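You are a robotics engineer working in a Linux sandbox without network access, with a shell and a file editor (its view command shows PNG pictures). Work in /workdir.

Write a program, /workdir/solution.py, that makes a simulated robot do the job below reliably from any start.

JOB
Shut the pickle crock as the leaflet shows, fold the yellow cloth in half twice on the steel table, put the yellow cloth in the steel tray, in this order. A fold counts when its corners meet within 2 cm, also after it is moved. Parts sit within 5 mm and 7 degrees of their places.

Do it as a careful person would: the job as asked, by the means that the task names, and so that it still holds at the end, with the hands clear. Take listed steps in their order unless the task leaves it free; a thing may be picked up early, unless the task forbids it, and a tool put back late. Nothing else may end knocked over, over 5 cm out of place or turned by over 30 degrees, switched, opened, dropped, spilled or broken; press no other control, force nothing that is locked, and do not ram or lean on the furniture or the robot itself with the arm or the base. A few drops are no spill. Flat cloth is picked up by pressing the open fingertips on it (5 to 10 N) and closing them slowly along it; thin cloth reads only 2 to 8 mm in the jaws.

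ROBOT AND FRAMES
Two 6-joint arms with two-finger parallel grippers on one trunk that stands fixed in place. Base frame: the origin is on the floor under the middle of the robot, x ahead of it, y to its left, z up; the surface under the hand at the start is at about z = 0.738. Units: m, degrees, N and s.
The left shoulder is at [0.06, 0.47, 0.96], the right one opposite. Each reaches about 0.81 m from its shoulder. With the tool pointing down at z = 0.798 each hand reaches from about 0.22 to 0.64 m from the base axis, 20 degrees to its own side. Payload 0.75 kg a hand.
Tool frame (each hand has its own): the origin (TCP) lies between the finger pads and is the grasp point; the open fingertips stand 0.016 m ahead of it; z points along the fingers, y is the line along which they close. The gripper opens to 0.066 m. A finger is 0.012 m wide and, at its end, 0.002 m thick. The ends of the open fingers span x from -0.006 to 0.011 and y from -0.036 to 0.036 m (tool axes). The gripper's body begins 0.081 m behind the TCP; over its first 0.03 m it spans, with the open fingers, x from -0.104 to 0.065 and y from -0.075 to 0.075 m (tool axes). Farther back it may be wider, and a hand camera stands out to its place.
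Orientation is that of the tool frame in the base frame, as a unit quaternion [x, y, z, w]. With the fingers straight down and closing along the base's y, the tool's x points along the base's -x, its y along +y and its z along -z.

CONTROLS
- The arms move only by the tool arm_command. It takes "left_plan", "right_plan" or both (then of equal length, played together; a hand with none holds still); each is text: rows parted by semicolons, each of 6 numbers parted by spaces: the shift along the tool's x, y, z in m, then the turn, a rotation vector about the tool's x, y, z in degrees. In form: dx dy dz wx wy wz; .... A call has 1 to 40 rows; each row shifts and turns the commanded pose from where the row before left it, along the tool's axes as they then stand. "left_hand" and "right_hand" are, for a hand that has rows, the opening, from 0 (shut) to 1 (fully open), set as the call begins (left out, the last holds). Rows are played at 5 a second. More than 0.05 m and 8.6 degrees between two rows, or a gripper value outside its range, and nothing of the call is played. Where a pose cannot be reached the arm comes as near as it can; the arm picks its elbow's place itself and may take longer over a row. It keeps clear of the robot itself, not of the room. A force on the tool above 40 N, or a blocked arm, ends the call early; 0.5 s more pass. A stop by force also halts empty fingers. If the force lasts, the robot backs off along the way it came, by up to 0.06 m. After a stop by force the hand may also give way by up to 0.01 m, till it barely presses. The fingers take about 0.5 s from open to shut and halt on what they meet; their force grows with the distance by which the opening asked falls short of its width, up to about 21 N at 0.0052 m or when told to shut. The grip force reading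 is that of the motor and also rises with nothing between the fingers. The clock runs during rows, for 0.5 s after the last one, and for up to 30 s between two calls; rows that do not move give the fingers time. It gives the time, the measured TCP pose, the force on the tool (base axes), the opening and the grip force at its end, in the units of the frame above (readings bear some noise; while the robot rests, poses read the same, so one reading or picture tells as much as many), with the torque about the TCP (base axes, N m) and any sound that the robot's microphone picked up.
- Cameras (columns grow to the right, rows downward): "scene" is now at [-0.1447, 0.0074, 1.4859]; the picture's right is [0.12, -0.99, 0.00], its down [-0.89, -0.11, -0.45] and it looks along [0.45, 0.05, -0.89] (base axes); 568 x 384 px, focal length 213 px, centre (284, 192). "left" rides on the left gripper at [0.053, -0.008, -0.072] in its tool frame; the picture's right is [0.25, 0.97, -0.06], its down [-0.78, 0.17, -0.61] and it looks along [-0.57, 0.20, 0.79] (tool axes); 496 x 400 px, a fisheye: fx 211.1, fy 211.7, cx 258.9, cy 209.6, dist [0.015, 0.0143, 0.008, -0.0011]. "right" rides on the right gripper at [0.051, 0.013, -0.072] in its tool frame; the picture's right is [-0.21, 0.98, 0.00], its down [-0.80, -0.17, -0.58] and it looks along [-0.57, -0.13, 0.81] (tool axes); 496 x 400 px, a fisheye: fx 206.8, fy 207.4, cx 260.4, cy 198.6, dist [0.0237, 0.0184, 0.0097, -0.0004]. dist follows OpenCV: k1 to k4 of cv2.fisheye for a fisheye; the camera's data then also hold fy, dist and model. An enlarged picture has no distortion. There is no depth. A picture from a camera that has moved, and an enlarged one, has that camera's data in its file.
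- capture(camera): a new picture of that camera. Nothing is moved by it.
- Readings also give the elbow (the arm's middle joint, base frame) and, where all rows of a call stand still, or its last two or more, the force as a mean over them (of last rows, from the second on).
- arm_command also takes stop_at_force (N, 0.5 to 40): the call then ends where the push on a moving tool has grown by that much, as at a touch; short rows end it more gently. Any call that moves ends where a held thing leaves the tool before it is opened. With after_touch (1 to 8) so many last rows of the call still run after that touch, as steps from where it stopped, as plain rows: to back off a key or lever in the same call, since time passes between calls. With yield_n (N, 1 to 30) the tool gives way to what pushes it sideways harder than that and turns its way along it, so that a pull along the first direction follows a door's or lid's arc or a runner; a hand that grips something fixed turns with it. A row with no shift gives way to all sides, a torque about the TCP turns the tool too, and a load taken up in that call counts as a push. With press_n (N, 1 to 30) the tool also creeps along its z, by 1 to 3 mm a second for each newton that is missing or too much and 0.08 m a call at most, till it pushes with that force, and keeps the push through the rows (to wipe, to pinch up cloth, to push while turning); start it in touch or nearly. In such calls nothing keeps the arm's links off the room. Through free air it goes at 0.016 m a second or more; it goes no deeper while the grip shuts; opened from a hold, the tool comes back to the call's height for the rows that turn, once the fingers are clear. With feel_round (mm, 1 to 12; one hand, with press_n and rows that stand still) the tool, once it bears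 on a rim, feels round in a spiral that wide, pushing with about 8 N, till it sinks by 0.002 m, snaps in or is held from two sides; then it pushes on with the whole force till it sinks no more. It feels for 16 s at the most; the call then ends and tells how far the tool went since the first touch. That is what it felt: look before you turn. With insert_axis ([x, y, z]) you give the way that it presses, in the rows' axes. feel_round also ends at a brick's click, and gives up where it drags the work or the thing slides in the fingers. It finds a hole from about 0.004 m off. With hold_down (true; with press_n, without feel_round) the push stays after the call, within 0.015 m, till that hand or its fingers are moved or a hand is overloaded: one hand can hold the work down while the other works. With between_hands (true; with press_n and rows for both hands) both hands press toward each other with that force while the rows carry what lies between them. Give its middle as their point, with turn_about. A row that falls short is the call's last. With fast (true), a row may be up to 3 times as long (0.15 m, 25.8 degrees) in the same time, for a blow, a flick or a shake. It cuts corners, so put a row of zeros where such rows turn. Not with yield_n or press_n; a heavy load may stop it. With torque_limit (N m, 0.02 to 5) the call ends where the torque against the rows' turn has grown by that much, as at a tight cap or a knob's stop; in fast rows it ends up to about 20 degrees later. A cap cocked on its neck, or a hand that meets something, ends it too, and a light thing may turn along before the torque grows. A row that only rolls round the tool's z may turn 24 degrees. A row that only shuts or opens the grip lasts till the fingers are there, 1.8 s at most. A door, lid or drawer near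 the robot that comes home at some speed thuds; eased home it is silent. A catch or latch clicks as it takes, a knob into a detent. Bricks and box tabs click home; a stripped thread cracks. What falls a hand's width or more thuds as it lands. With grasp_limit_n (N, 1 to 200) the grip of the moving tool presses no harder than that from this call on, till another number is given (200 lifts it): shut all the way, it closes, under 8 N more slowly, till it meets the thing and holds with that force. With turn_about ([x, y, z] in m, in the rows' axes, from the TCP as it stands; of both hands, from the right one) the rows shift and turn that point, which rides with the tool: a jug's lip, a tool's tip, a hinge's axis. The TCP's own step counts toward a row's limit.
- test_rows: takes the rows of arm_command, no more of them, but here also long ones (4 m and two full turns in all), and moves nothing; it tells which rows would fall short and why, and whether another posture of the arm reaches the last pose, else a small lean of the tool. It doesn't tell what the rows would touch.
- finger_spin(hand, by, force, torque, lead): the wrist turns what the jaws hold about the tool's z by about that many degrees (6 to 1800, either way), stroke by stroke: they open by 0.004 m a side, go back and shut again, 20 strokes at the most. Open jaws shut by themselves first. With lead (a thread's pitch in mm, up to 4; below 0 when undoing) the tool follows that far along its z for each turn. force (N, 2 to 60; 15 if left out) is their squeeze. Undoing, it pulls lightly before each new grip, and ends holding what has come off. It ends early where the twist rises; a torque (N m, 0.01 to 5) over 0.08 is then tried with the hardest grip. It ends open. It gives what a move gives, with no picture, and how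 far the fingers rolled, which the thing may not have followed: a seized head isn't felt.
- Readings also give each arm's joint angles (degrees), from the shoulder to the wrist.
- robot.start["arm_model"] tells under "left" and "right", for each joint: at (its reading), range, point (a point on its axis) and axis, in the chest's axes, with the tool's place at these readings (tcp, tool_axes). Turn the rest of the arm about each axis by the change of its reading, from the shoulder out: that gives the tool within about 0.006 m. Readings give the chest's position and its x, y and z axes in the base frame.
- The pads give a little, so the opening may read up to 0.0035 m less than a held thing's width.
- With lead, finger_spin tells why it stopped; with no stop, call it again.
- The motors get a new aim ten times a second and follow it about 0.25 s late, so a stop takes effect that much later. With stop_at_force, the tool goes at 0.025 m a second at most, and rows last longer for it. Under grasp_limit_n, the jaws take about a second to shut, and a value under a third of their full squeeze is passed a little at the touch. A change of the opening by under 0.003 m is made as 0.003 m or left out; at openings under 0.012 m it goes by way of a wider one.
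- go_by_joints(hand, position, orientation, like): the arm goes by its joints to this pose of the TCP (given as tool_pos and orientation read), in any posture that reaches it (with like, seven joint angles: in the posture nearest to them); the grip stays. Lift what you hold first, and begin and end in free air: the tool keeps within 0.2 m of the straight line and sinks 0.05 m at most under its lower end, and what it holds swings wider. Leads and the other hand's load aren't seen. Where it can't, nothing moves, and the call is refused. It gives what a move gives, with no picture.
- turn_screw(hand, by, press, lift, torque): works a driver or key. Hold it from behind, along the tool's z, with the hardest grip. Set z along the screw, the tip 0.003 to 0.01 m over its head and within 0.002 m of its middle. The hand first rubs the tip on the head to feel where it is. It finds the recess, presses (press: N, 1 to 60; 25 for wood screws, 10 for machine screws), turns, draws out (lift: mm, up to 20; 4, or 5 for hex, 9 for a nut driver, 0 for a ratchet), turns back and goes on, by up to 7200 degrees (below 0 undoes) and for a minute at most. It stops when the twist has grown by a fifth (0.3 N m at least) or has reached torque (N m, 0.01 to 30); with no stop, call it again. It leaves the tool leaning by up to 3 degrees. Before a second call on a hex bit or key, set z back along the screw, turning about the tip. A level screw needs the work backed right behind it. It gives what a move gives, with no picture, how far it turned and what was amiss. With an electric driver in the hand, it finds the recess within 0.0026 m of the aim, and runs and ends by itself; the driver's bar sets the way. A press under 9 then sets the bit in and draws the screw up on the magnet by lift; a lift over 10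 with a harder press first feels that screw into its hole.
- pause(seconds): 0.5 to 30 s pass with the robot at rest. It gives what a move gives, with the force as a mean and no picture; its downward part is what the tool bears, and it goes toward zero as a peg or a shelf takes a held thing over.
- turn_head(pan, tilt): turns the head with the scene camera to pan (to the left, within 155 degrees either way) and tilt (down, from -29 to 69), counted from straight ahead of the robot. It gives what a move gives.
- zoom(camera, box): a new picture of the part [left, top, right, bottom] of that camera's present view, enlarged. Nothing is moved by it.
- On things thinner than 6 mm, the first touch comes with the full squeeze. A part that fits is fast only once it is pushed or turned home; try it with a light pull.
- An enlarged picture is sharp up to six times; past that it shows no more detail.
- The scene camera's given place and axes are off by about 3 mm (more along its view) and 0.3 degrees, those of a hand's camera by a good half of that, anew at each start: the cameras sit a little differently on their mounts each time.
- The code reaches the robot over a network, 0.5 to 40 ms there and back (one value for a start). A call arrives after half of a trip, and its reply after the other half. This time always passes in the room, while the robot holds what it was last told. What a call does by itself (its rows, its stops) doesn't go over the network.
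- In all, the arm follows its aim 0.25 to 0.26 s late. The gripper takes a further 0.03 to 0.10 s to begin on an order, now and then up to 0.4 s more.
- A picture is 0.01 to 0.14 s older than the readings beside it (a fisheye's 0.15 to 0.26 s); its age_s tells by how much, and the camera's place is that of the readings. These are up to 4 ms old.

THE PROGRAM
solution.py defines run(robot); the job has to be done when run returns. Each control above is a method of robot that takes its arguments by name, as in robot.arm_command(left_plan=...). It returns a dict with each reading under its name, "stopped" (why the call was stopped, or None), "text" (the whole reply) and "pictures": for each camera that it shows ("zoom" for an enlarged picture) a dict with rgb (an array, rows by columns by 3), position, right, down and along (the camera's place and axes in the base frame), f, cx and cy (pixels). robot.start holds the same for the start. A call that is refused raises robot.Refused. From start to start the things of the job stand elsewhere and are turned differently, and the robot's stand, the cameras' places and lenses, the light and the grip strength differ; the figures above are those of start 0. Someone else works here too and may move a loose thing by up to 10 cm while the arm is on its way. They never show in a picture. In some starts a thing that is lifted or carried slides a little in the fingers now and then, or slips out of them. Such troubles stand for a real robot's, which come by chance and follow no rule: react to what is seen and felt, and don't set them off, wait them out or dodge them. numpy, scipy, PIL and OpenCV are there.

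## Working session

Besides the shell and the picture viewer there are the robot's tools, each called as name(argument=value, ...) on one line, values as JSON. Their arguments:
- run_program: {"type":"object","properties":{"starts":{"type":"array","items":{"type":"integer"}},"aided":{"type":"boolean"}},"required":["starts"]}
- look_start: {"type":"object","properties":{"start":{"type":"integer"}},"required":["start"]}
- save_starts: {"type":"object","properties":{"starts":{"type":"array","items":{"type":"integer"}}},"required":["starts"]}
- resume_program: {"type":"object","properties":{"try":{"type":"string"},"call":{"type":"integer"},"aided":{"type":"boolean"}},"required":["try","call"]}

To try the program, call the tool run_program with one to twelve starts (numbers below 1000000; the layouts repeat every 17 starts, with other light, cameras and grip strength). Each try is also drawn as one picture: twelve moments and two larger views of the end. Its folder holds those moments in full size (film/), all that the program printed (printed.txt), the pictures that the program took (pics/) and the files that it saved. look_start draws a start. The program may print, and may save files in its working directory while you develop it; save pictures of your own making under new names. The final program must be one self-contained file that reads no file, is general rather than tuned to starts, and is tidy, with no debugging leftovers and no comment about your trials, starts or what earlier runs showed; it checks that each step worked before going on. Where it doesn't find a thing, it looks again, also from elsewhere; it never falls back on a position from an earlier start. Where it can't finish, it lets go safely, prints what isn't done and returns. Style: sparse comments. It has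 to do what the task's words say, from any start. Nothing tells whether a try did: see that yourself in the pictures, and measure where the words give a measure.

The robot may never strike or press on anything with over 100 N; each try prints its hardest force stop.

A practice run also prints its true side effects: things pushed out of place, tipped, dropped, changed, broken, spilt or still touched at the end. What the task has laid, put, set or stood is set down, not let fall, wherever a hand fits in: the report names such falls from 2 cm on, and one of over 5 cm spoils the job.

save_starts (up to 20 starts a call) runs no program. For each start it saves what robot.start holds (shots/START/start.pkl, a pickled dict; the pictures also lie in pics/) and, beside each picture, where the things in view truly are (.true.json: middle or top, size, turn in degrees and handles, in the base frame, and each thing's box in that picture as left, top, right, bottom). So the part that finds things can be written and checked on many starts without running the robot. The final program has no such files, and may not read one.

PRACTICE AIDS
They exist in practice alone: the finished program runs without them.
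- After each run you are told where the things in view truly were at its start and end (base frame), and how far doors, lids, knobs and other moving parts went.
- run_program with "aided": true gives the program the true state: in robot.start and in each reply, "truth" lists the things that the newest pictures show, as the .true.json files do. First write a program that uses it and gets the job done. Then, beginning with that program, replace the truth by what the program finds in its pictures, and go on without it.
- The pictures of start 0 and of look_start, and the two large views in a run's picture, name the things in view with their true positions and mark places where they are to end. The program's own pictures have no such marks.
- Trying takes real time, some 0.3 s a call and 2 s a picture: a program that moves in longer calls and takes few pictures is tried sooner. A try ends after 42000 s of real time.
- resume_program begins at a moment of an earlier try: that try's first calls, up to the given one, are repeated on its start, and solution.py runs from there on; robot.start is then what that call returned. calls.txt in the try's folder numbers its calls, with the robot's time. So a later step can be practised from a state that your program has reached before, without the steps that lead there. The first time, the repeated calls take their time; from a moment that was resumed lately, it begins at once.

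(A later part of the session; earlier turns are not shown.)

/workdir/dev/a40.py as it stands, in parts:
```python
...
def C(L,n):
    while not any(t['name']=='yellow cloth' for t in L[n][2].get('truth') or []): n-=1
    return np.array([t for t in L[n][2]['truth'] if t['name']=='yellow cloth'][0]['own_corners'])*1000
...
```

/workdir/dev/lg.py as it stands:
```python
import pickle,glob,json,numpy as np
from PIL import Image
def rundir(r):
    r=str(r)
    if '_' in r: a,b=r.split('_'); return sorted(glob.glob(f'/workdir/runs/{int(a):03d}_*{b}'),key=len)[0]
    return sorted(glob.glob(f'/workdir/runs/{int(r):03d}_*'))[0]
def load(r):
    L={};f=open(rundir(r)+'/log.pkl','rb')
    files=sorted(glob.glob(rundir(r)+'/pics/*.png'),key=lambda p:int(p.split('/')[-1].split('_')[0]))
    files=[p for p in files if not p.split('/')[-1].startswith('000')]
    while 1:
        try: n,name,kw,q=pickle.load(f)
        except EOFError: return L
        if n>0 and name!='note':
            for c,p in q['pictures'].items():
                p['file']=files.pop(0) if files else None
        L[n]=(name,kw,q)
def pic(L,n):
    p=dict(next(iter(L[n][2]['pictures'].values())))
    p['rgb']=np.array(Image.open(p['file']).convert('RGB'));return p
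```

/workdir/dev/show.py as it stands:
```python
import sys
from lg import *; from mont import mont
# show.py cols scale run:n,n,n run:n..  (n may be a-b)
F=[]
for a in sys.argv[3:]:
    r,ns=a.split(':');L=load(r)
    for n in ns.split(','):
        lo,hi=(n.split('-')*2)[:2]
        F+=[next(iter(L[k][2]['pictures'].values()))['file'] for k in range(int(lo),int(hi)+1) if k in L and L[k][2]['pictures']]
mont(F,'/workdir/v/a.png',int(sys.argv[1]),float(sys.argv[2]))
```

View /workdir/v/a.png

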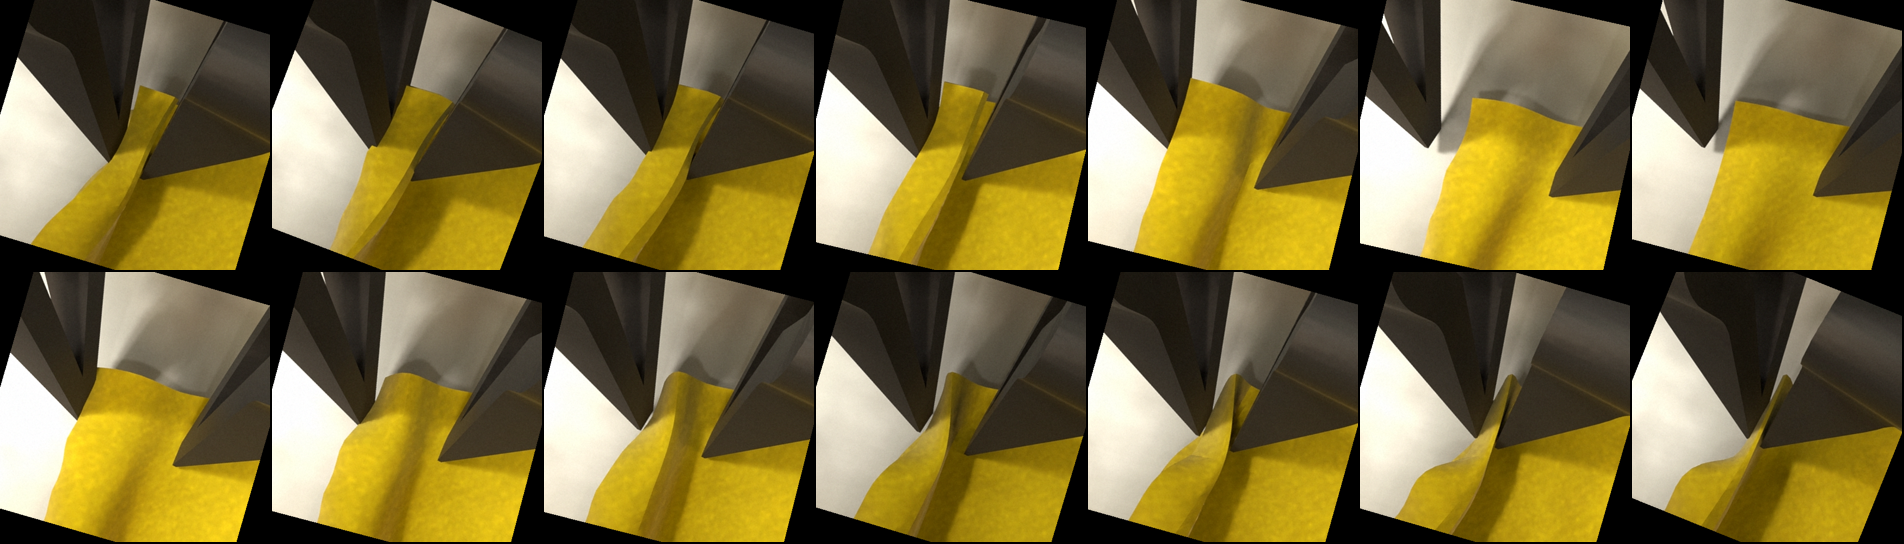

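```bash
cd /workdir/dev; python - <<'EOF'
from a40 import *
L=load('107_start21');f=lambda v:' '.join('%3d'%round(x) for x in v)
tip=lambda n,h:np.array(L[n][2][h+'_tool_pos'])*1000+Rot.from_quat(L[n][2][h+'_orientation']).apply([0,0,16])
for n in range(42,63):
    if L[n][0]=='arm_command': print(n,'L',f(tip(n,'left')),'R',f(tip(n,'right')),L[n][2]['right_gripper_width'],'C0',f(C(L,n)[0]),'C1',f(C(L,n)[1]),'C2',f(C(L,n)[2]))
    else: print(n,L[n][1]['camera'])
EOF
python show.py 4 0.7 107_start21:44,47,50,52,54,55,62,100
```

```text
42 L 381 111 750 R 390  15 752 0.0044 C0 735 127 738 C1 382 127 753 C2 383 120 751
43 L 389 110 779 R 403  10 782 0.0044 C0 732 130 738 C1 391 124 782 C2 392 117 780
44 scene
45 L 263  90 915 R 261 -10 921 0.0044 C0 484 168 738 C1 262 103 918 C2 263  96 917
46 scene
47 scene
48 L 349  98 860 R 367   0 865 0.0044 C0 483 168 738 C1 347 112 862 C2 349 105 861
49 left
50 L 446 110 768 R 466  18 775 0.0044 C0 483 168 738 C1 445 125 771 C2 447 118 769
51 left
52 L 456 110 754 R 476  21 760 0.0044 C0 483 168 738 C1 456 126 756 C2 458 119 755
53 left
54 scene
55 L 470 115 748 R 489  17 748 0.0163 C0 484 168 738 C1 464 131 748 C2 462 122 741
56 L 469 115 748 R 493  20 757 0.0283 C0 483 168 738 C1 459 127 744 C2 460 121 742
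57 L 478 115 754 R 498  24 765 0.0403 C0 483 168 738 C1 471 115 758 C2 469 119 757
58 L 483 116 755 R 503  25 766 0.0403 C0 483 169 738 C1 473 116 758 C2 470 120 758
59 L 488 117 757 R 508  25 765 0.0403 C0 483 169 738 C1 549 126 742 C2 505 129 745
60 L 487 118 756 R 508  25 765 0.0403 C0 483 169 738 C1 549 126 742 C2 505 129 745
61 L 486 119 794 R 506  21 794 0.0403 C0 483 169 738 C1 549 126 742 C2 505 129 745
62 scene
```

View /workdir/v/a.png

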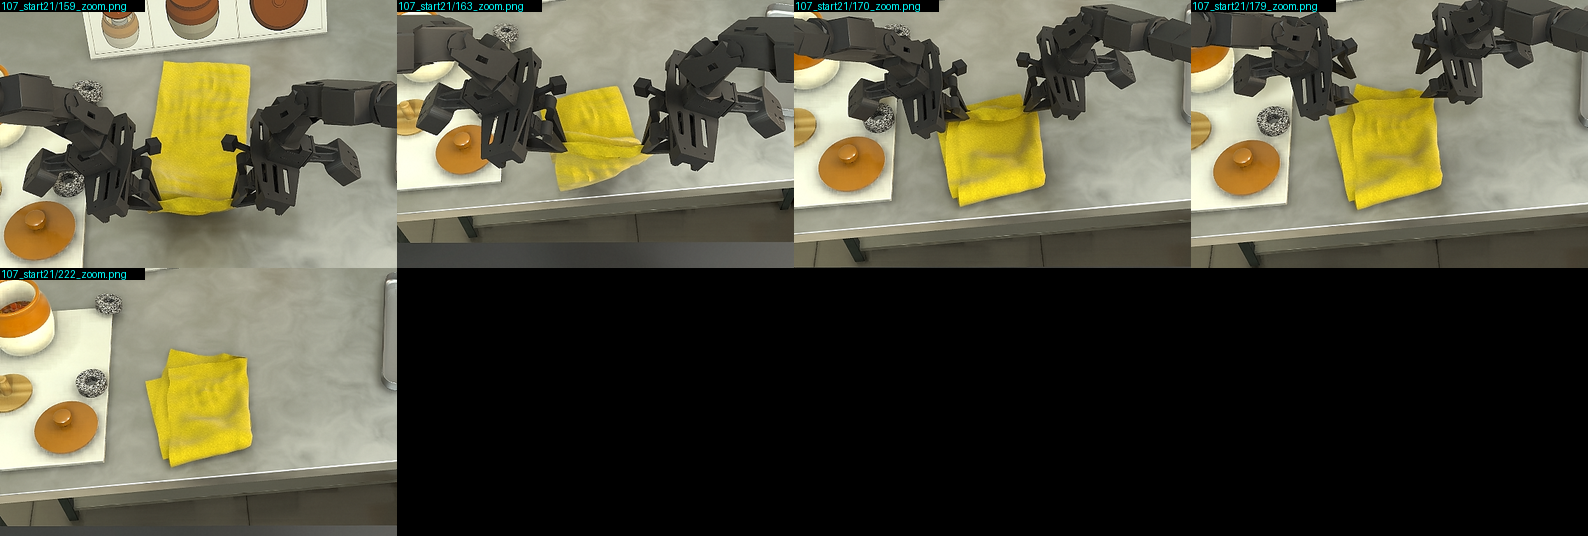

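```bash
cd /workdir/dev && cat m_cloth.py
```

```text
# ---------------------------------------------------------------- the cloth

FLAT, STRIP, PACKET = np.array([(0.297, 0.397), (0.152, 0.397), (0.2, 0.155)])
LEAST_PLEAT, SINGLE_PLEAT, NEAT_PLEAT = 0.0012, 0.00225, 0.0056
HEM, FOLD_RADIUS = 0.04, 0.017
HAND_SPACING, SIDE_LEAN, FULL_LEAN = 0.1, 0.46, 0.55
UNROLLING = ((0.016, 0.007, 0.002, 0.15), (0.028, 0.013, 0.003, 0.15), (0.04, 0.019, 0.004, 0.15), (0.04, 0.024, 0.005, 0.18),
             (0.04, 0.03, 0.005, 0.2), (0.04, 0.03, 0.012, 0.2), (0.04, 0.03, 0.055, 0.2))


def by_tips(tip, rot):
    """The pose that puts the fingertips' lower corners at `tip`."""
    return tip - rot.apply([0.0025 - np.clip(0.05 * rot.apply([1, 0, 0])[2], -0.0045, 0.0045), 0, TIP]), rot


def tips_of(arm):
    return 2 * arm.pos - by_tips(arm.pos, arm.rot)[0]


def least_lean(arm, tips, yaw):
    for lean in np.linspace(0, FULL_LEAN, 11):
        if all(arm.reaches(*by_tips(tip, attitude(yaw, lean)), 0.02) for tip in tips):
            break
    return attitude(yaw, lean)


def abreast(arms, tip, ahead, roll=0.0, spacing=HAND_SPACING):
    """Both hands side by side with their jaws along `ahead`, the left one at `tip`."""
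    right = np.cross(ahead, UP)
    return {arm: by_tips(tip + (arm.side < 0) * spacing * right,
                         Rot.from_rotvec(roll * right) * attitude(heading(ahead) + arm.side * np.pi / 2, -SIDE_LEAN))
            for arm in arms}


class Outline:
    """The cloth from above. Its corners run near right, far right, far left, near left."""

    def __init__(self, corners, rim):
        self.corners, self.rim, self.centre = corners, rim, corners.mean(0)
        along, across = [-0.5, 0.5, 0.5, -0.5] @ corners, [-0.5, -0.5, 0.5, 0.5] @ corners
        self.size = np.array([length(along), length(across)])
        self.yaw = heading(along + np.cross(across, UP))
        self.ahead, self.aside = direction(self.yaw), direction(self.yaw + np.pi / 2)
        self.gaps = length(rim - corners[:, None]).min(1)

    @classmethod
    def around(cls, rim):
        yaw = wrap(np.radians(cv2.minAreaRect(rim[:, :2].astype(np.float32))[2]), np.pi / 2)
        axes = Rot.from_euler("z", yaw).as_matrix()
        low, high = np.percentile(rim @ axes, [3, 97], axis=0)
        return cls(box_corners(axes @ (low + high) / 2, yaw, high - low), rim)

    def side(self, arm):
        return self.corners[[3, 2] if arm.side > 0 else [0, 1]]

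    def matches(self, size, size_within, corners_within):
        return abs(self.size - size).max() < size_within and self.gaps.max() < corners_within


def find_corners(view, corners, edges, reaches=(10, 6, 3)):
    def shifted(x):
        return corners + np.c_[x.reshape(-1, 2), np.zeros(len(corners))]

    zeros = np.zeros(2 * len(corners))
    x, _ = fit_edges([view], lambda x, _: [(*edge, "yellow") for edge in edges(shifted(x))], zeros, zeros + 0.01, reaches)
    return shifted(x)


def end_edges(corners):
    """The edge between two corners, given counter-clockwise, and the first bit of either side."""
    along, steps = corners[1] - corners[0], np.linspace(0.1, 1, 20)[:, None]
    out = np.cross(unit(along), UP)
    for corner, sign in zip(corners, (1, -1)):
        yield corner + sign * steps * along / 2, 0 * steps + unit(along)
        yield corner - 0.04 * steps * out, 0 * steps + sign * out


class Cloth:
    def __init__(self, bench):
        self.bench, self.body, self.eyes, self.arms = bench, bench.body, bench.eyes, bench.body.arms
        self.holding, self.turned_back = [], np.zeros(3)
        self.folds = self.misses = self.doubles = 0

    def view(self):
        self.bench.park()
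        return self.eyes.zoom(self.bench.seek(self.bench.cloth_rim).mean(0), 0.32)

    def outline(self, view):
        rim = self.bench.cloth_rim(view, 0.002 + 0.002 * self.folds)
        outline = Outline(find_corners(view, Outline.around(rim).corners, lambda corners: [polygon_edge(corners)]), rim)
        dbg('look', I(outline.centre[:2]), I(outline.size), round(np.degrees(outline.yaw), 1), I(outline.gaps))
        return outline

    def find_end(self, view, end):
        """The left corner at the cloth's near (-1) or far (1) end, and the way the cloth runs there."""
        rim = self.bench.cloth_rim(view, 0.003)
        corners = Outline.around(rim[end * rim[:, 0] > max(end * rim[:, 0]) - 0.08]).corners
        right, left = find_corners(view, corners[[1, 2] if end > 0 else [3, 0]], end_edges)[::end]
        return left, np.cross(unit(left - right), UP)

    def edge_miss(self, view, arm, point, out):
        """How far beyond `point` that arm's camera sees the cloth's edge."""
        steps, along = np.arange(-0.032, 0.032, 0.0005), np.cross(out, UP)
        beside_fingers = np.outer(np.linspace(0, 0.015, 9), along) * (along @ arm.rot.apply([1, 0, 0]))
        profile = np.median(sample(view.yellow, view.pixel(point + steps[:, None, None] * out + beside_fingers)), axis=1)
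        fall = -ndi.gaussian_filter1d(profile, 2, order=1)
        return steps[fall.argmax()] * out if fall.max() > 0.04 else None

    def sight(self, arm, edges, needed=False):
        """The shift between these edges, each a point and the way out, and where that arm's camera sees them."""
        view = self.eyes.zoom(np.mean([point for point, _ in edges], 0), 0.06, arm)
        seen = [miss for miss in (self.edge_miss(view, arm, *edge) for edge in edges) if miss is not None]
        dbg('seen', I(sum(seen, np.zeros(3)))[:2], len(seen)) if not needed else 0
        if needed and len(seen) < len(edges):
            raise Setback("the cloth's edge is not where it was")
        return sum(seen, np.zeros(3))

    def hover(self, goals, opening, edges):
        """Brings the hands close over their goals, lined up by their own cameras with the cloth's `edges`."""
        self.body.move({arm: [(at_height(pos + [-0.04, 0.08 * arm.side, 0], self.bench.table + 0.2), rot),
                              (pos + [0, 0.02 * arm.side, 0.1], rot), (pos + 0.05 * UP, rot)]
                        for arm, (pos, rot) in goals.items()}, 0.2, opening=opening)
        goals = {arm: (pos + 0.016 * UP - 0.003 * direction(arm.bearing(pos)), rot) for arm, (pos, rot) in goals.items()}
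        self.body.settle(goals, 0.0013, 1 if edges else 5)
        if edges:
            for arm in goals:
                arm.trim(-np.clip(self.sight(arm, edges[arm], needed=True), -0.009, 0.009))
            dbg('trim', *[I(arm.errors - arm.calibration)[14:16] for arm in goals])
            self.body.settle(goals)

    def press(self, goals, opening, force, edges=None):
        self.hover(goals, opening, edges)
        self.bear_down(goals, opening, force)
        return {arm: arm.aim for arm in goals}

    def bear_down(self, goals, opening, force):
        """Sets the fingertips down and rolls each hand until both of them bear alike."""
        free, rolls = {arm: (min(arm.push, 3), arm.torque / 2) for arm in goals}, {}
        for _ in range(24):
            rows = {}
            for arm, (pos, rot) in goals.items():
                push, gap, tilt = arm.push - free[arm][0], arm.pos[2] - pos[2], (rot * arm.rot.inv()).as_rotvec()
                if push > 5 and gap > 0.012 or length(tilt) > 0.15:
                    raise Setback("something is in the hand's way")
                give = length(level(pos - arm.shoulder)) ** 2 / JOINT_STIFFNESS * (UP + 0.7 * direction(arm.bearing(pos)))
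                step = max(gap, 0.004) * UP if push < 1 else (force - push) * give
                if arm in rolls or push > force - 1 and length(tilt[:2]) < 0.02:
                    axis = unit(np.cross(rot.apply([0, 1, 0]), UP))
                    twist = (arm.torque - free[arm][1]) @ axis
                    roll = rolls.setdefault(arm, np.copysign(0.007, twist) * (opening > 0.01))
                    if roll * twist < 0 or abs(tilt @ axis) > 0.11:
                        rolls[arm] = -roll / 2 if abs(twist) > 0.25 * push * opening and abs(roll) > 0.003 else 0
                    if not rolls[arm]:
                        continue
                    step, tilt = 0, rolls[arm] * axis
                rows[arm] = [(arm.aim[0] - step * k, Rot.from_rotvec(tilt * k) * arm.aim[1]) for k in (0.3, 0.7, 1, 1, 1)]
            if not rows:
                break
            self.body.send(rows)
        dbg('press', _, *[f'z{(arm.pos - pos)[2] * 1000:.0f} r{(arm.rot * rot.inv()).as_rotvec() @ unit(np.cross(rot.apply([0, 1, 0]), UP)) * 100:.0f}' for arm, (pos, rot) in goals.items()]) if opening > .01 else 0

    def pinch(self, goals, opening, force, edges=None, toward=(0, 0, 0), neat=()):
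        """Gathers a pleat, `toward` a finger that stays put if that is given. The `neat` arms redo one that bunches."""
        aims = self.press(goals, opening, force, edges)
        self.holding = list(goals)
        shutting, parting = np.linspace(opening, 0, int(opening / 0.005)), np.linspace(0, opening, 4)
        for again in range(5):
            if again:
                self.body.stroke(aims, parting, np.outer((opening - parting) / 2 - JOINT_PLAY * (parting > 0), toward), 2)
            self.body.stroke(aims, shutting, np.outer((opening - shutting) / 2 + JOINT_PLAY, toward))
            self.body.ease_up(aims)
            aims = {arm: aims[arm] for arm in aims if arm in neat and arm.width > NEAT_PLEAT}
            if not aims:
                break
            dbg('jam', round(neat[0].width * 1000, 1))
        self.body.ease_up(goals)
        dbg('pinch', np.array([arm.width for arm in goals]) * 1000, I([arm.pos[2] - goals[arm][0][2] for arm in goals]))
        if min(arm.width for arm in goals) < LEAST_PLEAT:
            raise Setback("the fingers have missed the cloth")

    def let_go(self, arms, opening):
        self.holding = []
        self.body.grip(arms, opening, 4)
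        self.body.move({arm: [(arm.pos + 0.03 * UP, arm.rot), (arm.pos + [0, 0.015 * arm.side, 0.07], arm.rot)]
                        for arm in arms}, 0.08)

    def unroll(self, arms, ahead):
        """Lets go of an edge that was carried over, so that the trailing fingers brush its hem open."""
        self.holding, aims = [], {arm: arm.aim for arm in arms}
        for opening, on, up, roll in UNROLLING:
            turn = Rot.from_rotvec(roll * np.cross(ahead, UP))
            self.body.play({arm: [(pos + on * ahead + up * UP, turn * rot)] for arm, (pos, rot) in aims.items()}, 0.08,
                           opening=opening, still=True)

    def set_down(self):
        """Lays down whatever the fingers hold, drawing it out toward the middle of the table."""
        arms = self.holding
        if arms:
            tips = np.mean([tips_of(arm) for arm in arms], 0)
            drop = max(tips[2] - self.bench.table - 0.015, 0)
            step = np.array([np.sign(0.42 - tips[0]) * np.clip(2 * drop - 0.12, 0, abs(0.42 - tips[0]) + 0.08), 0, -drop])
            self.body.send({arm: [(arm.aim[0] + k * step, arm.aim[1]) for k in np.linspace(0, 1, 20)] for arm in arms},
                           still=True)
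            self.let_go(arms, 0.045)

    def hang_and_lay(self, goals, yaw, slack):
        """Lifts the cloth until it hangs free, takes out the `slack` between the hands and draws it out on the table."""
        middle, edge, drop = np.mean([pos for pos, _ in goals.values()], 0), self.bench.near_edge, FLAT[0] / 2 - 0.014
        start = max(edge, 0.25)
        end = min(start + drop + 0.08, edge + 0.345, 0.6)

        def poses(share, x, height):
            spin, centre = Rot.from_euler("z", -share * yaw), np.array([x, middle[1], middle[2] + height])
            for pitch in np.linspace(0, 0.6, 7):
                found = {arm: (centre + spin.apply(pos - middle) + [0, share * arm.side * slack / 2, 0],
                               Rot.from_euler("y", -pitch) * spin * rot) for arm, (pos, rot) in goals.items()}
                if all(arm.reaches(*pose, 0.02) for arm, pose in found.items()):
                    break
            return found

        def follow(*stations, **options):
            self.body.move({arm: [poses(*station)[arm] for station in stations] for arm in goals}, **options)

        follow((0, middle[0], drop), (0, middle[0] + min(start - middle[0], 0) / 4, drop + 0.05), (1, start, drop + 0.05),
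               speed=0.1, rest=4)
        spy('hang', I(slack))
        follow((1, start, drop + 0.012), (1, end - 0.95 * drop + 0.02, drop - 0.018), speed=0.08)
        follow((1, end - 0.025, 0.028), (1, end, 0.01), speed=0.08, rest=2)

    def spread_jaws(self, goals, ahead):
        """The rear finger of each hand pins the cloth while the front one strokes along it."""
        aims = self.press(goals, 0.004, 6)
        self.body.stroke(aims, np.linspace(0.016, FULL_OPENING, 5), np.outer(np.linspace(0.009, 0.036, 5), ahead), 1)
        self.let_go(goals, FULL_OPENING)

    def along_diagonal(self, corner, out, behind):
        """The arm on that corner's side, and an attitude with its jaws along `out` that reaches `behind` the corner."""
        arm = min(self.arms, key=lambda arm: length(corner + 0.1 * out - arm.shoulder))
        easiest = arm.bearing(corner) - 0.3 * arm.side
        yaw = easiest + wrap(heading(out) + np.pi / 2 - easiest, np.pi)
        return arm, least_lean(arm, [corner - behind * out + 0.1 * UP, corner + 0.05 * UP], yaw)

    def smooth_corner(self, corner, out):
        arm, rot = self.along_diagonal(corner, out, 0.06)
        pos, rot = by_tips(corner - 0.057 * out, Rot.from_rotvec(0.04 * np.cross(out, UP)) * rot)
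        if arm.reaches(pos + 0.035 * out + 0.03 * UP, rot):
            self.spread_jaws({arm: (pos, rot)}, out)

    def turn_back(self, view, corner):
        """Takes a turned-over corner by a pleat too small for the layer under it, and carries it back to its place."""
        rim = level(self.bench.cloth_rim(view, FOLD_RADIUS) - corner)
        fold = rim[length(rim) < 1.15 * length(rim).min()]
        out = np.linalg.svd(fold - fold.mean(0))[2][1]
        out *= -np.sign(fold.mean(0) @ out)
        opening = min(0.027 + 0.0035 * self.misses, 0.042)
        inset = 0.015 + opening / 2 + 0.012 * (self.doubles % 4)
        behind = -2 * fold.mean(0) @ out - FOLD_RADIUS - inset
        tip, span = at_height(corner - behind * out, self.bench.table), behind - min(inset, 0.04) - 0.005
        dbg('flap', I(tip - inset * out)[:2], I(min(_G['x'].corners(), key=lambda c: length(c - tip)))[:2])
        arm, rot = self.along_diagonal(corner, out, behind)
        self.misses += 1
        self.pinch({arm: by_tips(tip, rot)}, opening, 6.5)
        poses = [by_tips(tip + share * span * out + up * UP, Rot.from_rotvec(0.1 * share * np.cross(out, UP)) * rot)
                 for share, up in ((0.2, 0.035), (0.45, 0.05), (0.75, 0.045), (1, 0.018))]
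        dragged = arm.width > SINGLE_PLEAT
        if not dragged:
            self.body.move({arm: poses[:1]}, 0.08, 2)
            now = self.bench.cloth_rim(self.eyes.zoom(corner + rim.mean(0), 0.32), FOLD_RADIUS) - corner
            dbg('dragged', I(min(now @ out) - min(rim @ out)))
            dragged = min(now @ out) - min(rim @ out) > 0.013
        if dragged:
            self.misses, self.doubles = max(self.misses - 2, 0), self.doubles + 1
            raise Setback("the fingers have taken both layers")
        self.body.move({arm: poses[1:]}, 0.08, 2)
        self.unroll([arm], out)
        self.turned_back, self.misses = out, 0
        outline = self.outline(self.view())
        spy('flat')
        k = length(outline.corners - corner).argmin()
        if 0.01 < outline.gaps[k] < 0.045:
            self.smooth_corner(outline.corners[k], out)
            spy('flat')

    def fold_first(self, flat):
        """Lifts the cloth by its middle line, so that the halves hang together."""
        goals = {}
        for arm in self.arms:
            near, far = flat.side(arm)
            # A side that was turned back lies in wrinkles, so its middle is measured from its smooth end.
            slack = (FLAT[0] - length(far - near)) * (self.turned_back[1] * arm.side > 0) * np.sign(self.turned_back[0])
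            tip = (near + far) / 2 - 0.028 * arm.side * flat.aside + (slack / 2 + 0.0032 + 0.0006 * arm.side) * flat.ahead
            goals[arm] = by_tips(tip, least_lean(arm, [tip, tip + 0.1 * UP], flat.yaw - arm.side * np.pi / 2))
        self.pinch(goals, 0.042, 11)
        self.hang_and_lay(goals, flat.yaw, max(FLAT[1] - flat.size[1] - 0.006, 0))
        self.let_go(goals, 0.03)
        self.folds, self.misses = 1, 0

    def turn_strip(self, strip, near):
        """Slides the strip with a fingertip of each hand until it runs straight ahead from `near`."""
        yaw = strip.yaw + np.pi / 2 * strip.size.argmax()
        spread, turn = 0.1 * direction(yaw) + 0.035 * direction(yaw + np.pi / 2), -1.03 * yaw

        def pose(arm, share, centre):
            spin = Rot.from_euler("z", share * turn)
            tip = centre + spin.apply(arm.side * spread * (1 + 0.02 * share) - 0.02 * direction(yaw))
            lean = np.clip(2 * (length(level(tip - arm.shoulder)) - 0.32), 0.2, FULL_LEAN)
            return by_tips(tip, Rot.from_rotvec(lean * direction(arm.bearing(tip) - np.pi / 2)) * spin
                           * attitude(-0.5 * arm.side - turn / 2))

        end = np.array([near + strip.size.max() / 2, -0.01, strip.centre[2]])
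        while end[1] < 0.07 and not self.body.left.reaches(*pose(self.body.left, 1, end), 0.03):
            end[1] += 0.005
        if yaw < 0.8:
            end[1] = np.clip(strip.centre[1], end[1], end[1] + 0.03)
        turned = end - [0.06 * (yaw > 0.8), 0, 0]
        goals = {arm: pose(arm, 0, strip.centre) for arm in self.arms}
        self.press(goals, 0.004, 7)
        shares = np.linspace(0, 1, 13)[1:]
        self.body.drag({arm: [pose(arm, share, strip.centre + share * (turned - strip.centre)) for share in shares]
                        + [pose(arm, 1, end)] for arm in goals})
        self.let_go(goals, 0.004)

    def carry(self, tip, ahead, *stations, speed=0.08, rest=2, **options):
        """Takes both hands abreast through stations of (way ahead of `tip`, height over the table, roll)."""
        poses = [abreast(self.arms, at_height(tip + on * ahead, self.bench.table + up), ahead, roll, HAND_SPACING + 0.005)
                 for on, up, roll in stations]
        self.body.move({arm: [pose[arm] for pose in poses] for arm in self.arms}, speed, rest, **options)

    def take_near_end(self, corner, ahead, rim):
        """Pushes both layers of the strip's near end up into a pleat; gives the left hand's distance from the corner."""
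        right = np.cross(ahead, UP)
        notch = min((rim[(rim - corner) @ ahead < 0.003] - corner) @ right, default=0)
        inset = np.clip(notch + 0.014, 0.024, 0.03) + 0.004 * (self.misses % 2)
        tip = at_height(corner + inset * right + (HEM / 2 - 0.001) * ahead, self.bench.table)
        self.misses += 1
        edges = {self.body.left: [(corner + inset * right, -ahead), (corner + 0.015 * ahead, -right)],
                 self.body.right: [(corner + (inset + HAND_SPACING) * right, -ahead)]}
        spy('corners', [corner])
        self.pinch(abreast(self.arms, tip, ahead, 0.035), HEM + 0.009, 12, edges, ahead, [self.body.left])
        self.carry(tip, ahead, (0.033, 0.055, 0))
        spy2('lifted')
        rim = self.bench.cloth_rim(self.eyes.zoom(tip + 0.05 * ahead, 0.2))
        if min((rim - tips_of(self.body.left)) @ ahead) < -0.012:
            raise Setback("the lower layer is not in the fingers")
        return inset

    def fold_second(self, inset):
        """Draws the strip within reach by the end that the hands hold, and lays that end on the far one."""
        left = self.body.left
        self.body.right.trim([0.006, left.calibration[15] - left.errors[15], 0])
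        left.trim()
        far = np.array([max(self.bench.near_edge + 0.01, 0.32) + PACKET[0], (2 * tips_of(left)[1] + HAND_SPACING / 2) / 3,
                        self.bench.table])
        self.carry(far, direction(0), (-0.26, 0.12, 0), (-0.255, 0.19, 0))
        corner, out = self.find_end(self.eyes.zoom(far, 0.25), 1)
        right, ahead = np.cross(out, UP), direction(0.6 * heading(out))
        tip = corner + (inset - 0.008) * right - (HEM - 0.003) * ahead
        spy('corners', [corner])
        self.carry(tip, ahead, (-0.15, 0.155, 0), (-0.11, 0.123, 0))
        tip = tip + self.sight(left, [(corner - 0.02 * out, -right)])
        self.carry(tip, ahead, (-0.08, 0.1, 0), (-0.022, 0.05, 0), (-0.01, 0.033, 0.05))
        tip = tip + self.sight(left, [(corner + 0.035 * right, out)])
        self.carry(tip, ahead, (0, 0.018, 0.1))
        self.eyes.zoom(corner, 0.06, left) #D
        spy2('over')
        self.unroll(self.arms, ahead)
        self.folds = 2
        spy2('swept')
        self.smooth_end()

    def smooth_end(self):
        """Strokes the pinched end flat, first with both hands abreast and then toward the free corners."""
        corner, ahead = self.find_end(self.view(), 1)
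        ahead = direction(np.clip(heading(ahead), -0.08, 0.08))
        tip = corner + 0.022 * np.cross(ahead, UP) - 0.06 * ahead
        ends = abreast(self.arms, tip + 0.035 * ahead + 0.03 * UP, ahead, 0.06)
        arms = [arm for arm in self.arms if arm.reaches(*ends[arm])]
        if arms:
            self.spread_jaws(abreast(arms, tip, ahead, 0.06), ahead)
        spy_miss('iron', len(arms))
        corner, ahead = self.find_end(self.view(), 1)
        self.smooth_corner(corner, direction(heading(ahead) + np.pi / 4))

    def fold(self):
        """Does the step that the cloth's outline calls for, until it lies folded twice."""
        self.set_down()
        near = max(self.bench.near_edge + 0.042, 0.276)
        for _ in range(8):
            view = self.view()
            outline = self.outline(view)
            spy('state', self.folds)
            if self.folds == 2 and outline.matches(PACKET, 0.045, 0.05):
                return
            if self.folds == 0 and outline.matches(FLAT, 0.04, 0.08):
                self.fold_first(outline)
            elif self.folds == 0 and outline.matches(FLAT, 0.07, 0.2) and outline.gaps.max() > 0.05:
                self.turn_back(view, outline.corners[outline.gaps.argmax()])
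            elif self.folds == 1 and outline.matches(STRIP, 0.04, 0.05):
                self.turn_strip(outline, near)
            elif self.folds == 1 and outline.matches(STRIP[::-1], 0.08, 0.08):
                corner, ahead = self.find_end(view, -1)
                dbg('end', I(corner[0] - near), I(corner[0] + STRIP[0] * ahead[1] - near))
                if corner[0] + min(STRIP[0] * ahead[1], 0) > near - 0.023:
                    self.fold_second(self.take_near_end(corner, ahead, outline.rim))
                else:
                    self.turn_strip(outline, near)
            else:
                break
        raise Setback("the cloth does not lie as it should")

    def slide_packet(self, packet, place, yaw):
        """Slides the folded cloth under the right hand's fingertips."""
        arm, start = self.body.right, at_height(packet.centre - 0.03 * packet.aside, self.bench.table + 0.004)
        end = at_height(place - 0.03 * direction(yaw + np.pi / 2), start[2])
        rot = least_lean(arm, [start + 0.05 * UP, end], packet.yaw)
        self.press({arm: by_tips(start, rot)}, FULL_OPENING, 7)
        self.body.drag({arm: [by_tips(end, Rot.from_euler("z", yaw - packet.yaw) * rot)]})
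        self.let_go([arm], FULL_OPENING)

    def draw_into_tray(self, packet, tray, yaw, shown):
        """Takes the folded cloth by its closed side and draws it over the tray's rim."""
        arm = self.body.right
        tip = at_height(packet.side(arm).mean(0) + (FULL_OPENING / 2 - 0.003) * packet.aside, self.bench.table + 0.004)
        rot = least_lean(arm, [tip, tip + 0.03 * packet.aside + 0.05 * UP], packet.yaw)
        self.pinch({arm: by_tips(tip, Rot.from_rotvec(0.06 * packet.ahead) * rot)}, FULL_OPENING, 14,
                   {arm: [(packet.side(arm).mean(0), -packet.aside)]})
        spy('grasp')
        tray, yaw, share = self.bench.fit_tray(tray, yaw)
        if share < 0.42 * shown:
            raise Setback("the steel tray has been moved")
        aside = direction(yaw + np.pi / 2)
        rot = least_lean(arm, [tray + 0.19 * aside], yaw)
        stations = (0.19, 0.012), (0.16, 0.06), (0.06, 0.057), (0, 0.038), (-0.044, 0.025)
        poses = [by_tips(tray + 0.008 * direction(yaw) + min(out, (tips_of(arm) - tray) @ aside) * aside + up * UP, rot)
                 for out, up in stations]
        self.body.move({arm: poses}, 0.06, rest=2)
        dbg('lag', I(arm.pos - poses[-1][0]))
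        self.body.shift({arm: min(tray[2] + 0.014 - tips_of(arm)[2], 0) * UP}, rest=1)
        self.let_go([arm], 0.04)

    def put_in_tray(self):
        self.set_down()
        for turn in range(5):
            view = self.view()
            tray, yaw, shown = self.bench.seek(self.bench.find_tray)
            beyond = outside(self.bench.cloth_rim(view, TRAY[2]), tray, yaw, TRAY)
            dbg('out', I(beyond.max()), round(shown, 2))
            if beyond.max() < 0.02:
                return
            packet, beside = self.outline(view), tray + 0.215 * direction(yaw + np.pi / 2)
            astray = abs((packet.centre - beside) @ direction(yaw)) > 0.02 or abs(packet.yaw - yaw) > 0.08
            if astray and turn < 2 and beyond.min() > 0:
                self.slide_packet(packet, beside, yaw)
            else:
                spy_miss('slid', I(packet.centre - beside)[:2], round(np.degrees(packet.yaw - yaw)))
                self.draw_into_tray(packet, tray, yaw, shown)
        raise Setback("the cloth does not lie in the tray")
```

```bash
cd /workdir/dev && cat m_main.py; cat t40.py; cat t36.py; cat final.py; cat mk; wc -l m_*.py
```

```text
# ---------------------------------------------------------------- the job

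def run(robot):
    troubles = Setback, robot.Refused
    undone = ["shut the pickle crock", "fold the yellow cloth", "put the yellow cloth in the steel tray"]
    bench = Bench(robot)
    tidying = [bench.park]
    try:
        bench.survey()
        crock, cloth = Crock(bench), Cloth(bench)
        for step, tries, let_go in ((crock.shut, 1, crock.empty_hand), (cloth.fold, 12, cloth.set_down),
                                    (cloth.put_in_tray, 3, cloth.set_down)):
            tidying = [let_go, bench.park]
            persist(step, tries)
            undone.pop(0)
    except troubles as trouble:
        print(f"Stopped: {trouble}. Not done: {', '.join(undone)}.")
        for step in tidying:
            try:
                step()
            except troubles as trouble:
                print(f"The hands may not be clear: {trouble}.")
def main(x):
    dbg('CROCK',x.r.last['clock'] if 'clock' in x.r.last else 0)
    c=x.c
    persist(c.fold,12);spy_miss('FOLD2')
    t=x.r.T['cloth tray']['top'];c.put_in_tray();T=x.r.T
    spy_miss('TRAY',I(np.subtract(T['yellow cloth']['centre'],T['cloth tray']['top']))[:2],I(length(np.subtract(t,T['cloth tray']['top']))))
def main(x):
    k=Crock(x.B);k.shut();dbg('CROCK',x.r.last['clock'] if 'clock' in x.r.last else 0)
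    c=x.c
    persist(c.fold,12);spy_miss('FOLD2')
    t=x.r.T['cloth tray']['top'];c.put_in_tray();T=x.r.T
    spy_miss('TRAY',I(np.subtract(T['yellow cloth']['centre'],T['cloth tray']['top']))[:2],I(length(np.subtract(t,T['cloth tray']['top']))))
import re,ast
src=''.join(open(f'/workdir/dev/m_{m}.py').read() for m in 'motion vision scene shapes crock cloth main'.split())
out=[l for l in src.split('\n') if not re.match(r'\s*(dbg|spy\w*)\(',l) and not l.rstrip().endswith('#D')]
src='\n'.join(out);ast.parse(src)
open('/workdir/solution.py','w').write(src)
for i,l in enumerate(out):
    if len(l)>130 or re.search(r'\b(dbg|spy|I)\(',l): print(i+1,len(l),l.strip()[:60])
print(len(out),'lines')
cd /workdir/dev; cat m_motion.py m_vision.py m_scene.py m_shapes.py m_crock.py m_cloth.py rec.py ids.py states.py x.py $@ > ../solution.py; python -m py_compile ../solution.py
 python lint.py
  459 m_cloth.py
  281 m_crock.py
   24 m_main.py
  258 m_motion.py
  157 m_scene.py
   71 m_shapes.py
  210 m_vision.py
 1460 total
```

```bash
cd /workdir/dev && python final.py && cat m_motion.py
```

```text
1427 lines
"""Shuts the pickle crock, folds the yellow cloth twice and lays it in the steel tray."""
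from dataclasses import dataclass
from functools import cached_property
from itertools import cycle, product

import cv2
import numpy as np
from scipy import ndimage as ndi
from scipy.optimize import least_squares
from scipy.spatial.transform import Rotation as Rot

UP = np.array([0.0, 0.0, 1.0])
DOWN = Rot.from_quat([0, 1, 0, 0])
HANDS = ("left", "right")

# Arm and gripper (m)
UPPER_ARM, FOREARM, HAND_LENGTH = 0.30588, 0.3, 0.19975
TIP = 0.016
FULL_OPENING = 0.066
JOINT_STIFFNESS, JOINT_PLAY = 320, 0.005
HAND_BOXES = (((-0.024, 0.024), 0.045, (-0.081, -0.035)), ((-0.036, 0.036), 0.075, (-0.105, -0.081)),
              ((-0.036, 0.036), 0.036, (-0.235, -0.105)), ((0.045, 0.068), 0.022, (-0.095, -0.06)),
              ((-0.117, -0.07), 0.024, (-0.135, -0.085)))
HAND_POINTS = np.array([point for x, y, z in HAND_BOXES
                        for point in product(np.linspace(*x, 4), np.linspace(-y, y, 9), np.linspace(*z, 4))]
                       + list(product((-0.006, 0.011), (-0.036, 0.036), (-0.01, TIP))))


class Setback(Exception):
    """A step did not work out."""


def persist(step, tries):
    for _ in range(tries - 1):
        try:
            return step()
        except Setback as setback:
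            dbg('SETBACK', setback)
            print(f"Trying again: {setback}")
    return step()


# ---------------------------------------------------------------- geometry

def length(v):
    return np.linalg.norm(v, axis=-1)


def unit(v):
    return v / np.maximum(length(v), 1e-12)[..., None]


def level(v):
    return v * np.array([1.0, 1.0, 0.0])


def at_height(p, z):
    return np.array([p[0], p[1], z])


def heading(v):
    return np.arctan2(v[1], v[0])


def direction(angle):
    return np.array([np.cos(angle), np.sin(angle), 0.0])


def wrap(angle, period=2 * np.pi):
    return (angle + period / 2) % period - period / 2


def attitude(yaw, lean=0.0):
    """Fingers down, closing across the heading `yaw`, their tips swung along it by `lean`."""
    return Rot.from_euler("ZY", [yaw, -lean]) * DOWN


def swing(start, end):
    """The least turn that takes one unit vector to another."""
    return Rot.from_rotvec(unit(np.cross(start, end)) * np.arccos(np.clip(start @ end, -1, 1)))


def grid(centre, yaw, half_x, half_y, cell):
    a, b = np.meshgrid(np.arange(-half_x, half_x, cell), np.arange(-half_y, half_y, cell), indexing="ij")
    return centre + a[..., None] * direction(yaw) + b[..., None] * direction(yaw + np.pi / 2)


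def box_corners(centre, yaw, size):
    return np.array([centre + direction(yaw) * size[0] * a / 2 + direction(yaw + np.pi / 2) * size[1] * b / 2
                     for a, b in ((-1, -1), (1, -1), (1, 1), (-1, 1))])


def outside(points, centre, yaw, size):
    """How far these points lie outside a rectangle."""
    return (abs((points - centre) @ Rot.from_euler("z", yaw).as_matrix()) - np.divide(size, 2))[..., :2].max(-1)


# ---------------------------------------------------------------- motion

class Arm:
    """One arm. `pos` and `rot` are its calibrated pose; `reading` and `aim` are in the motors' terms."""

    def __init__(self, name, start):
        self.name = name
        self.side = 1 if name == "left" else -1
        self.shoulder = np.add(start["chest position"], start["arm_model"][name]["point"][1])
        self.errors = self.calibration = np.zeros(17)
        self.lead = np.zeros(3)
        self.read(start)
        self.aim = self.reading

    def read(self, reply):
        self.reading = np.array(reply[self.name + "_tool_pos"], float), Rot.from_quat(reply[self.name + "_orientation"])
        self.pos, self.rot = self.corrected(*self.reading)
        self.force = np.array(reply.get(self.name + "_mean force", reply[self.name + "_wrist_force"]))
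        self.push, self.torque = self.force[2], np.array(reply[self.name + "_ft_torque"])
        self.width = reply[self.name + "_gripper_width"]

    def links(self, pos, rot):
        wrist = pos - HAND_LENGTH * rot.apply(UP)
        out = wrist - self.shoulder
        span = min(length(out), UPPER_ARM + FOREARM - 1e-6)
        slope = np.arccos(unit(out)[2]) - np.arccos((UPPER_ARM ** 2 + span ** 2 - FOREARM ** 2) / (2 * UPPER_ARM * span))
        return self.shoulder + UPPER_ARM * (np.sin(slope) * unit(level(out)) + np.cos(slope) * UP), wrist

    def error_basis(self, pos, rot):
        """How joint offsets, sag, and shifts of tool and base move the tool: one twist a column."""
        elbow, wrist = self.links(pos, rot)
        axes = rot.as_matrix().T
        across, fore = unit(np.cross(UP, wrist - self.shoulder)), unit(wrist - elbow)
        hinges = [(UP, self.shoulder), (across, self.shoulder), (across, elbow), (fore, wrist),
                  (unit(np.cross(fore, axes[2])), wrist), *((axis, pos) for axis in axes)]
        turns = [np.r_[np.cross(axis, pos - point), axis] for axis, point in hinges]
        ahead = np.cross(across, UP)
        sags = [turns[1] * (unit(elbow - self.shoulder) @ ahead - 0.5), turns[2] * (fore @ ahead - 1),
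                turns[4] * (axes[2] @ ahead)]
        return np.transpose(turns + sags + [np.r_[axis, 0, 0, 0] for axis in (*axes, *np.eye(3))])

    def likely_errors(self):
        """Maps unit normals to the arm's own errors, which mostly cancel at the fingertips."""
        spread = np.r_[0.025, 0.015, 0.02, 0.04, 0.035, 0.003, 0.003, 0.05, [0.005] * 3, [0.0015] * 3]
        shift = self.error_basis(np.array([0.42, 0.22 * self.side, 0.88]), attitude(-0.3 * self.side))[:3, :14] / 0.002
        return np.linalg.cholesky(np.linalg.inv(np.diag(spread ** -2) + shift.T @ shift))

    def trim(self, shift=(0, 0, 0)):
        """Adds a shift that holds for the work at hand to the calibration."""
        self.errors = self.calibration + np.r_[np.zeros(14), shift]
        self.pos, self.rot = self.corrected(*self.reading)

    def corrected(self, pos, rot):
        twist = self.error_basis(pos, rot) @ self.errors
        return pos + twist[:3], Rot.from_rotvec(twist[3:]) * rot

    def uncorrected(self, pos, rot):
        raw = pos, rot
        for _ in range(3):
            twist = self.error_basis(*raw) @ self.errors
            raw = pos - twist[:3], Rot.from_rotvec(-twist[3:]) * rot
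        return raw

    def reaches(self, pos, rot, spare=0.012):
        pos, rot = self.uncorrected(pos, rot)
        pos = pos + spare * unit(level(pos - self.shoulder))
        elbow, wrist = self.links(pos, rot)
        return (length(wrist - self.shoulder) < UPPER_ARM + FOREARM and elbow[2] > self.shoulder[2] + 0.05
                and length(level(wrist - self.shoulder)) > 0.22 and -0.53 < unit(wrist - elbow) @ rot.apply(UP) < 0.95)

    def within_reach(self, pos, rot):
        nearer = (pos - back * direction(self.bearing(pos)) for back in np.arange(0, 0.3, 0.004))
        return next((p for p in nearer if self.reaches(p, rot)), pos)

    def bearing(self, pos):
        return heading(pos - self.shoulder)


class Body:
    """Moves the arms through poses given in the base frame."""

    RUN_UP = ((-0.008, 0.025), (-0.008, 0.025), (-0.003, 0.025), (0.0015, 0.02), (0.0015, 0.012), (0, 0.005), (0, 0))

    def __init__(self, robot):
        self.robot = robot
        self.arms = self.left, self.right = [Arm(name, robot.start) for name in HANDS]

    def send(self, rows, still=False, **options):
        """Plays up to 40 commanded poses an arm."""
        for arm, poses in rows.items():
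            steps = []
            for pos, rot in poses:
                back = arm.aim[1].inv()
                steps.append([*back.apply(pos - arm.aim[0]), *(back * rot).as_rotvec(degrees=True)])
                arm.aim = pos, rot
            options[arm.name + "_plan"] = ";".join(" ".join(f"{v:.6f}" for v in step) for step in steps)
        reply = self.robot.arm_command(**options)
        for arm in self.arms:
            arm.read(reply)
        short = [arm for arm in rows if f"{arm.name} hand out of reach" in reply["text"]]
        failed = reply["stopped"] or short and not still
        for arm in rows if failed else short:
            arm.aim, arm.lead = arm.reading, np.zeros(3)
        if failed and not still:
            raise Setback(reply["stopped"] or "a pose is out of reach")

    def play(self, paths, speed=0.18, rest=0, opening=None, **options):
        """Takes each arm's aim through its list of poses; the lists are equally long and run in step."""
        step = speed / 5
        turn = min(0.14, 5 * step)
        rows = {arm: [arm.aim] for arm in paths}
        for goals in zip(*paths.values()):
            legs = []
            for arm, (pos, rot) in zip(paths, goals):
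                here, held = rows[arm][-1]
                legs.append((arm, here, held, pos - here, (held.inv() * rot).as_rotvec()))
            count = int(np.ceil(max(max(length(d) / step, length(w) / turn, 1) for *_, d, w in legs)))
            for arm, here, held, d, w in legs:
                rows[arm] += [(here + d * k, held * Rot.from_rotvec(w * k)) for k in np.arange(1, count + 1) / count]
        rows = {arm: poses[1:] + poses[-1:] * rest for arm, poses in rows.items()}
        if opening is not None:
            options.update({arm.name + "_hand": opening / FULL_OPENING for arm in paths})
        for first in range(0, max(map(len, rows.values())), 40):
            self.send({arm: poses[first:first + 40] for arm, poses in rows.items()}, **options)

    def move(self, paths, speed=0.18, rest=0, **options):
        self.play({arm: [(pos + arm.lead, rot) for pos, rot in (arm.uncorrected(*pose) for pose in poses)]
                   for arm, poses in paths.items()}, speed, rest, **options)

    def drag(self, paths):
        """Moves on with the present lead over the true pose, and so with the present push."""
        self.play({arm: [(pos + arm.aim[0] - arm.reading[0], arm.aim[1] * arm.reading[1].inv() * rot)
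                         for pos, rot in (arm.uncorrected(*pose) for pose in poses)] for arm, poses in paths.items()}, 0.05, 2)

    def shift(self, offsets, speed=0.05, rest=0):
        self.play({arm: [(arm.aim[0] + offset, arm.aim[1])] for arm, offset in offsets.items()}, speed, rest)

    def grip(self, arms, opening, rows=3):
        self.play({arm: [arm.aim] for arm in arms}, rest=rows - 1, opening=opening, still=True)

    def stroke(self, aims, openings, shifts, rest=0):
        """Works the jaws step by step, while the hands shift along from aims that press them down."""
        for opening, shift in zip(openings, shifts):
            self.play({arm: [(pos + shift, rot)] for arm, (pos, rot) in aims.items()}, rest=rest, opening=opening, still=True)

    def ease_up(self, arms):
        self.send({arm: [(arm.reading[0] + up * UP, arm.aim[1]) for up in (0, 0.006, 0.012, 0.015, 0.015)] for arm in arms},
                  still=True)

    def settle(self, goals, within=0.0015, tries=5):
        """Comes down onto the goals by the same short run-up until the joints' friction is made up for."""
        for _ in range(tries):
            aside = {arm: direction(arm.bearing(pos) + np.pi / 2) for arm, (pos, _) in goals.items()}
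            self.move({arm: [(pos + y * aside[arm] + z * UP, rot) for y, z in self.RUN_UP]
                       for arm, (pos, rot) in goals.items()}, speed=0.12, rest=2)
            misses = {arm: pos - arm.pos for arm, (pos, _) in goals.items()}
            goals = {arm: goal for arm, goal in goals.items() if length(misses[arm] * [1, 1, 0.2]) > within}
            if not goals:
                return
            for arm in goals:
                arm.lead = np.clip(arm.lead + 0.8 * misses[arm], -0.015, 0.015)
```

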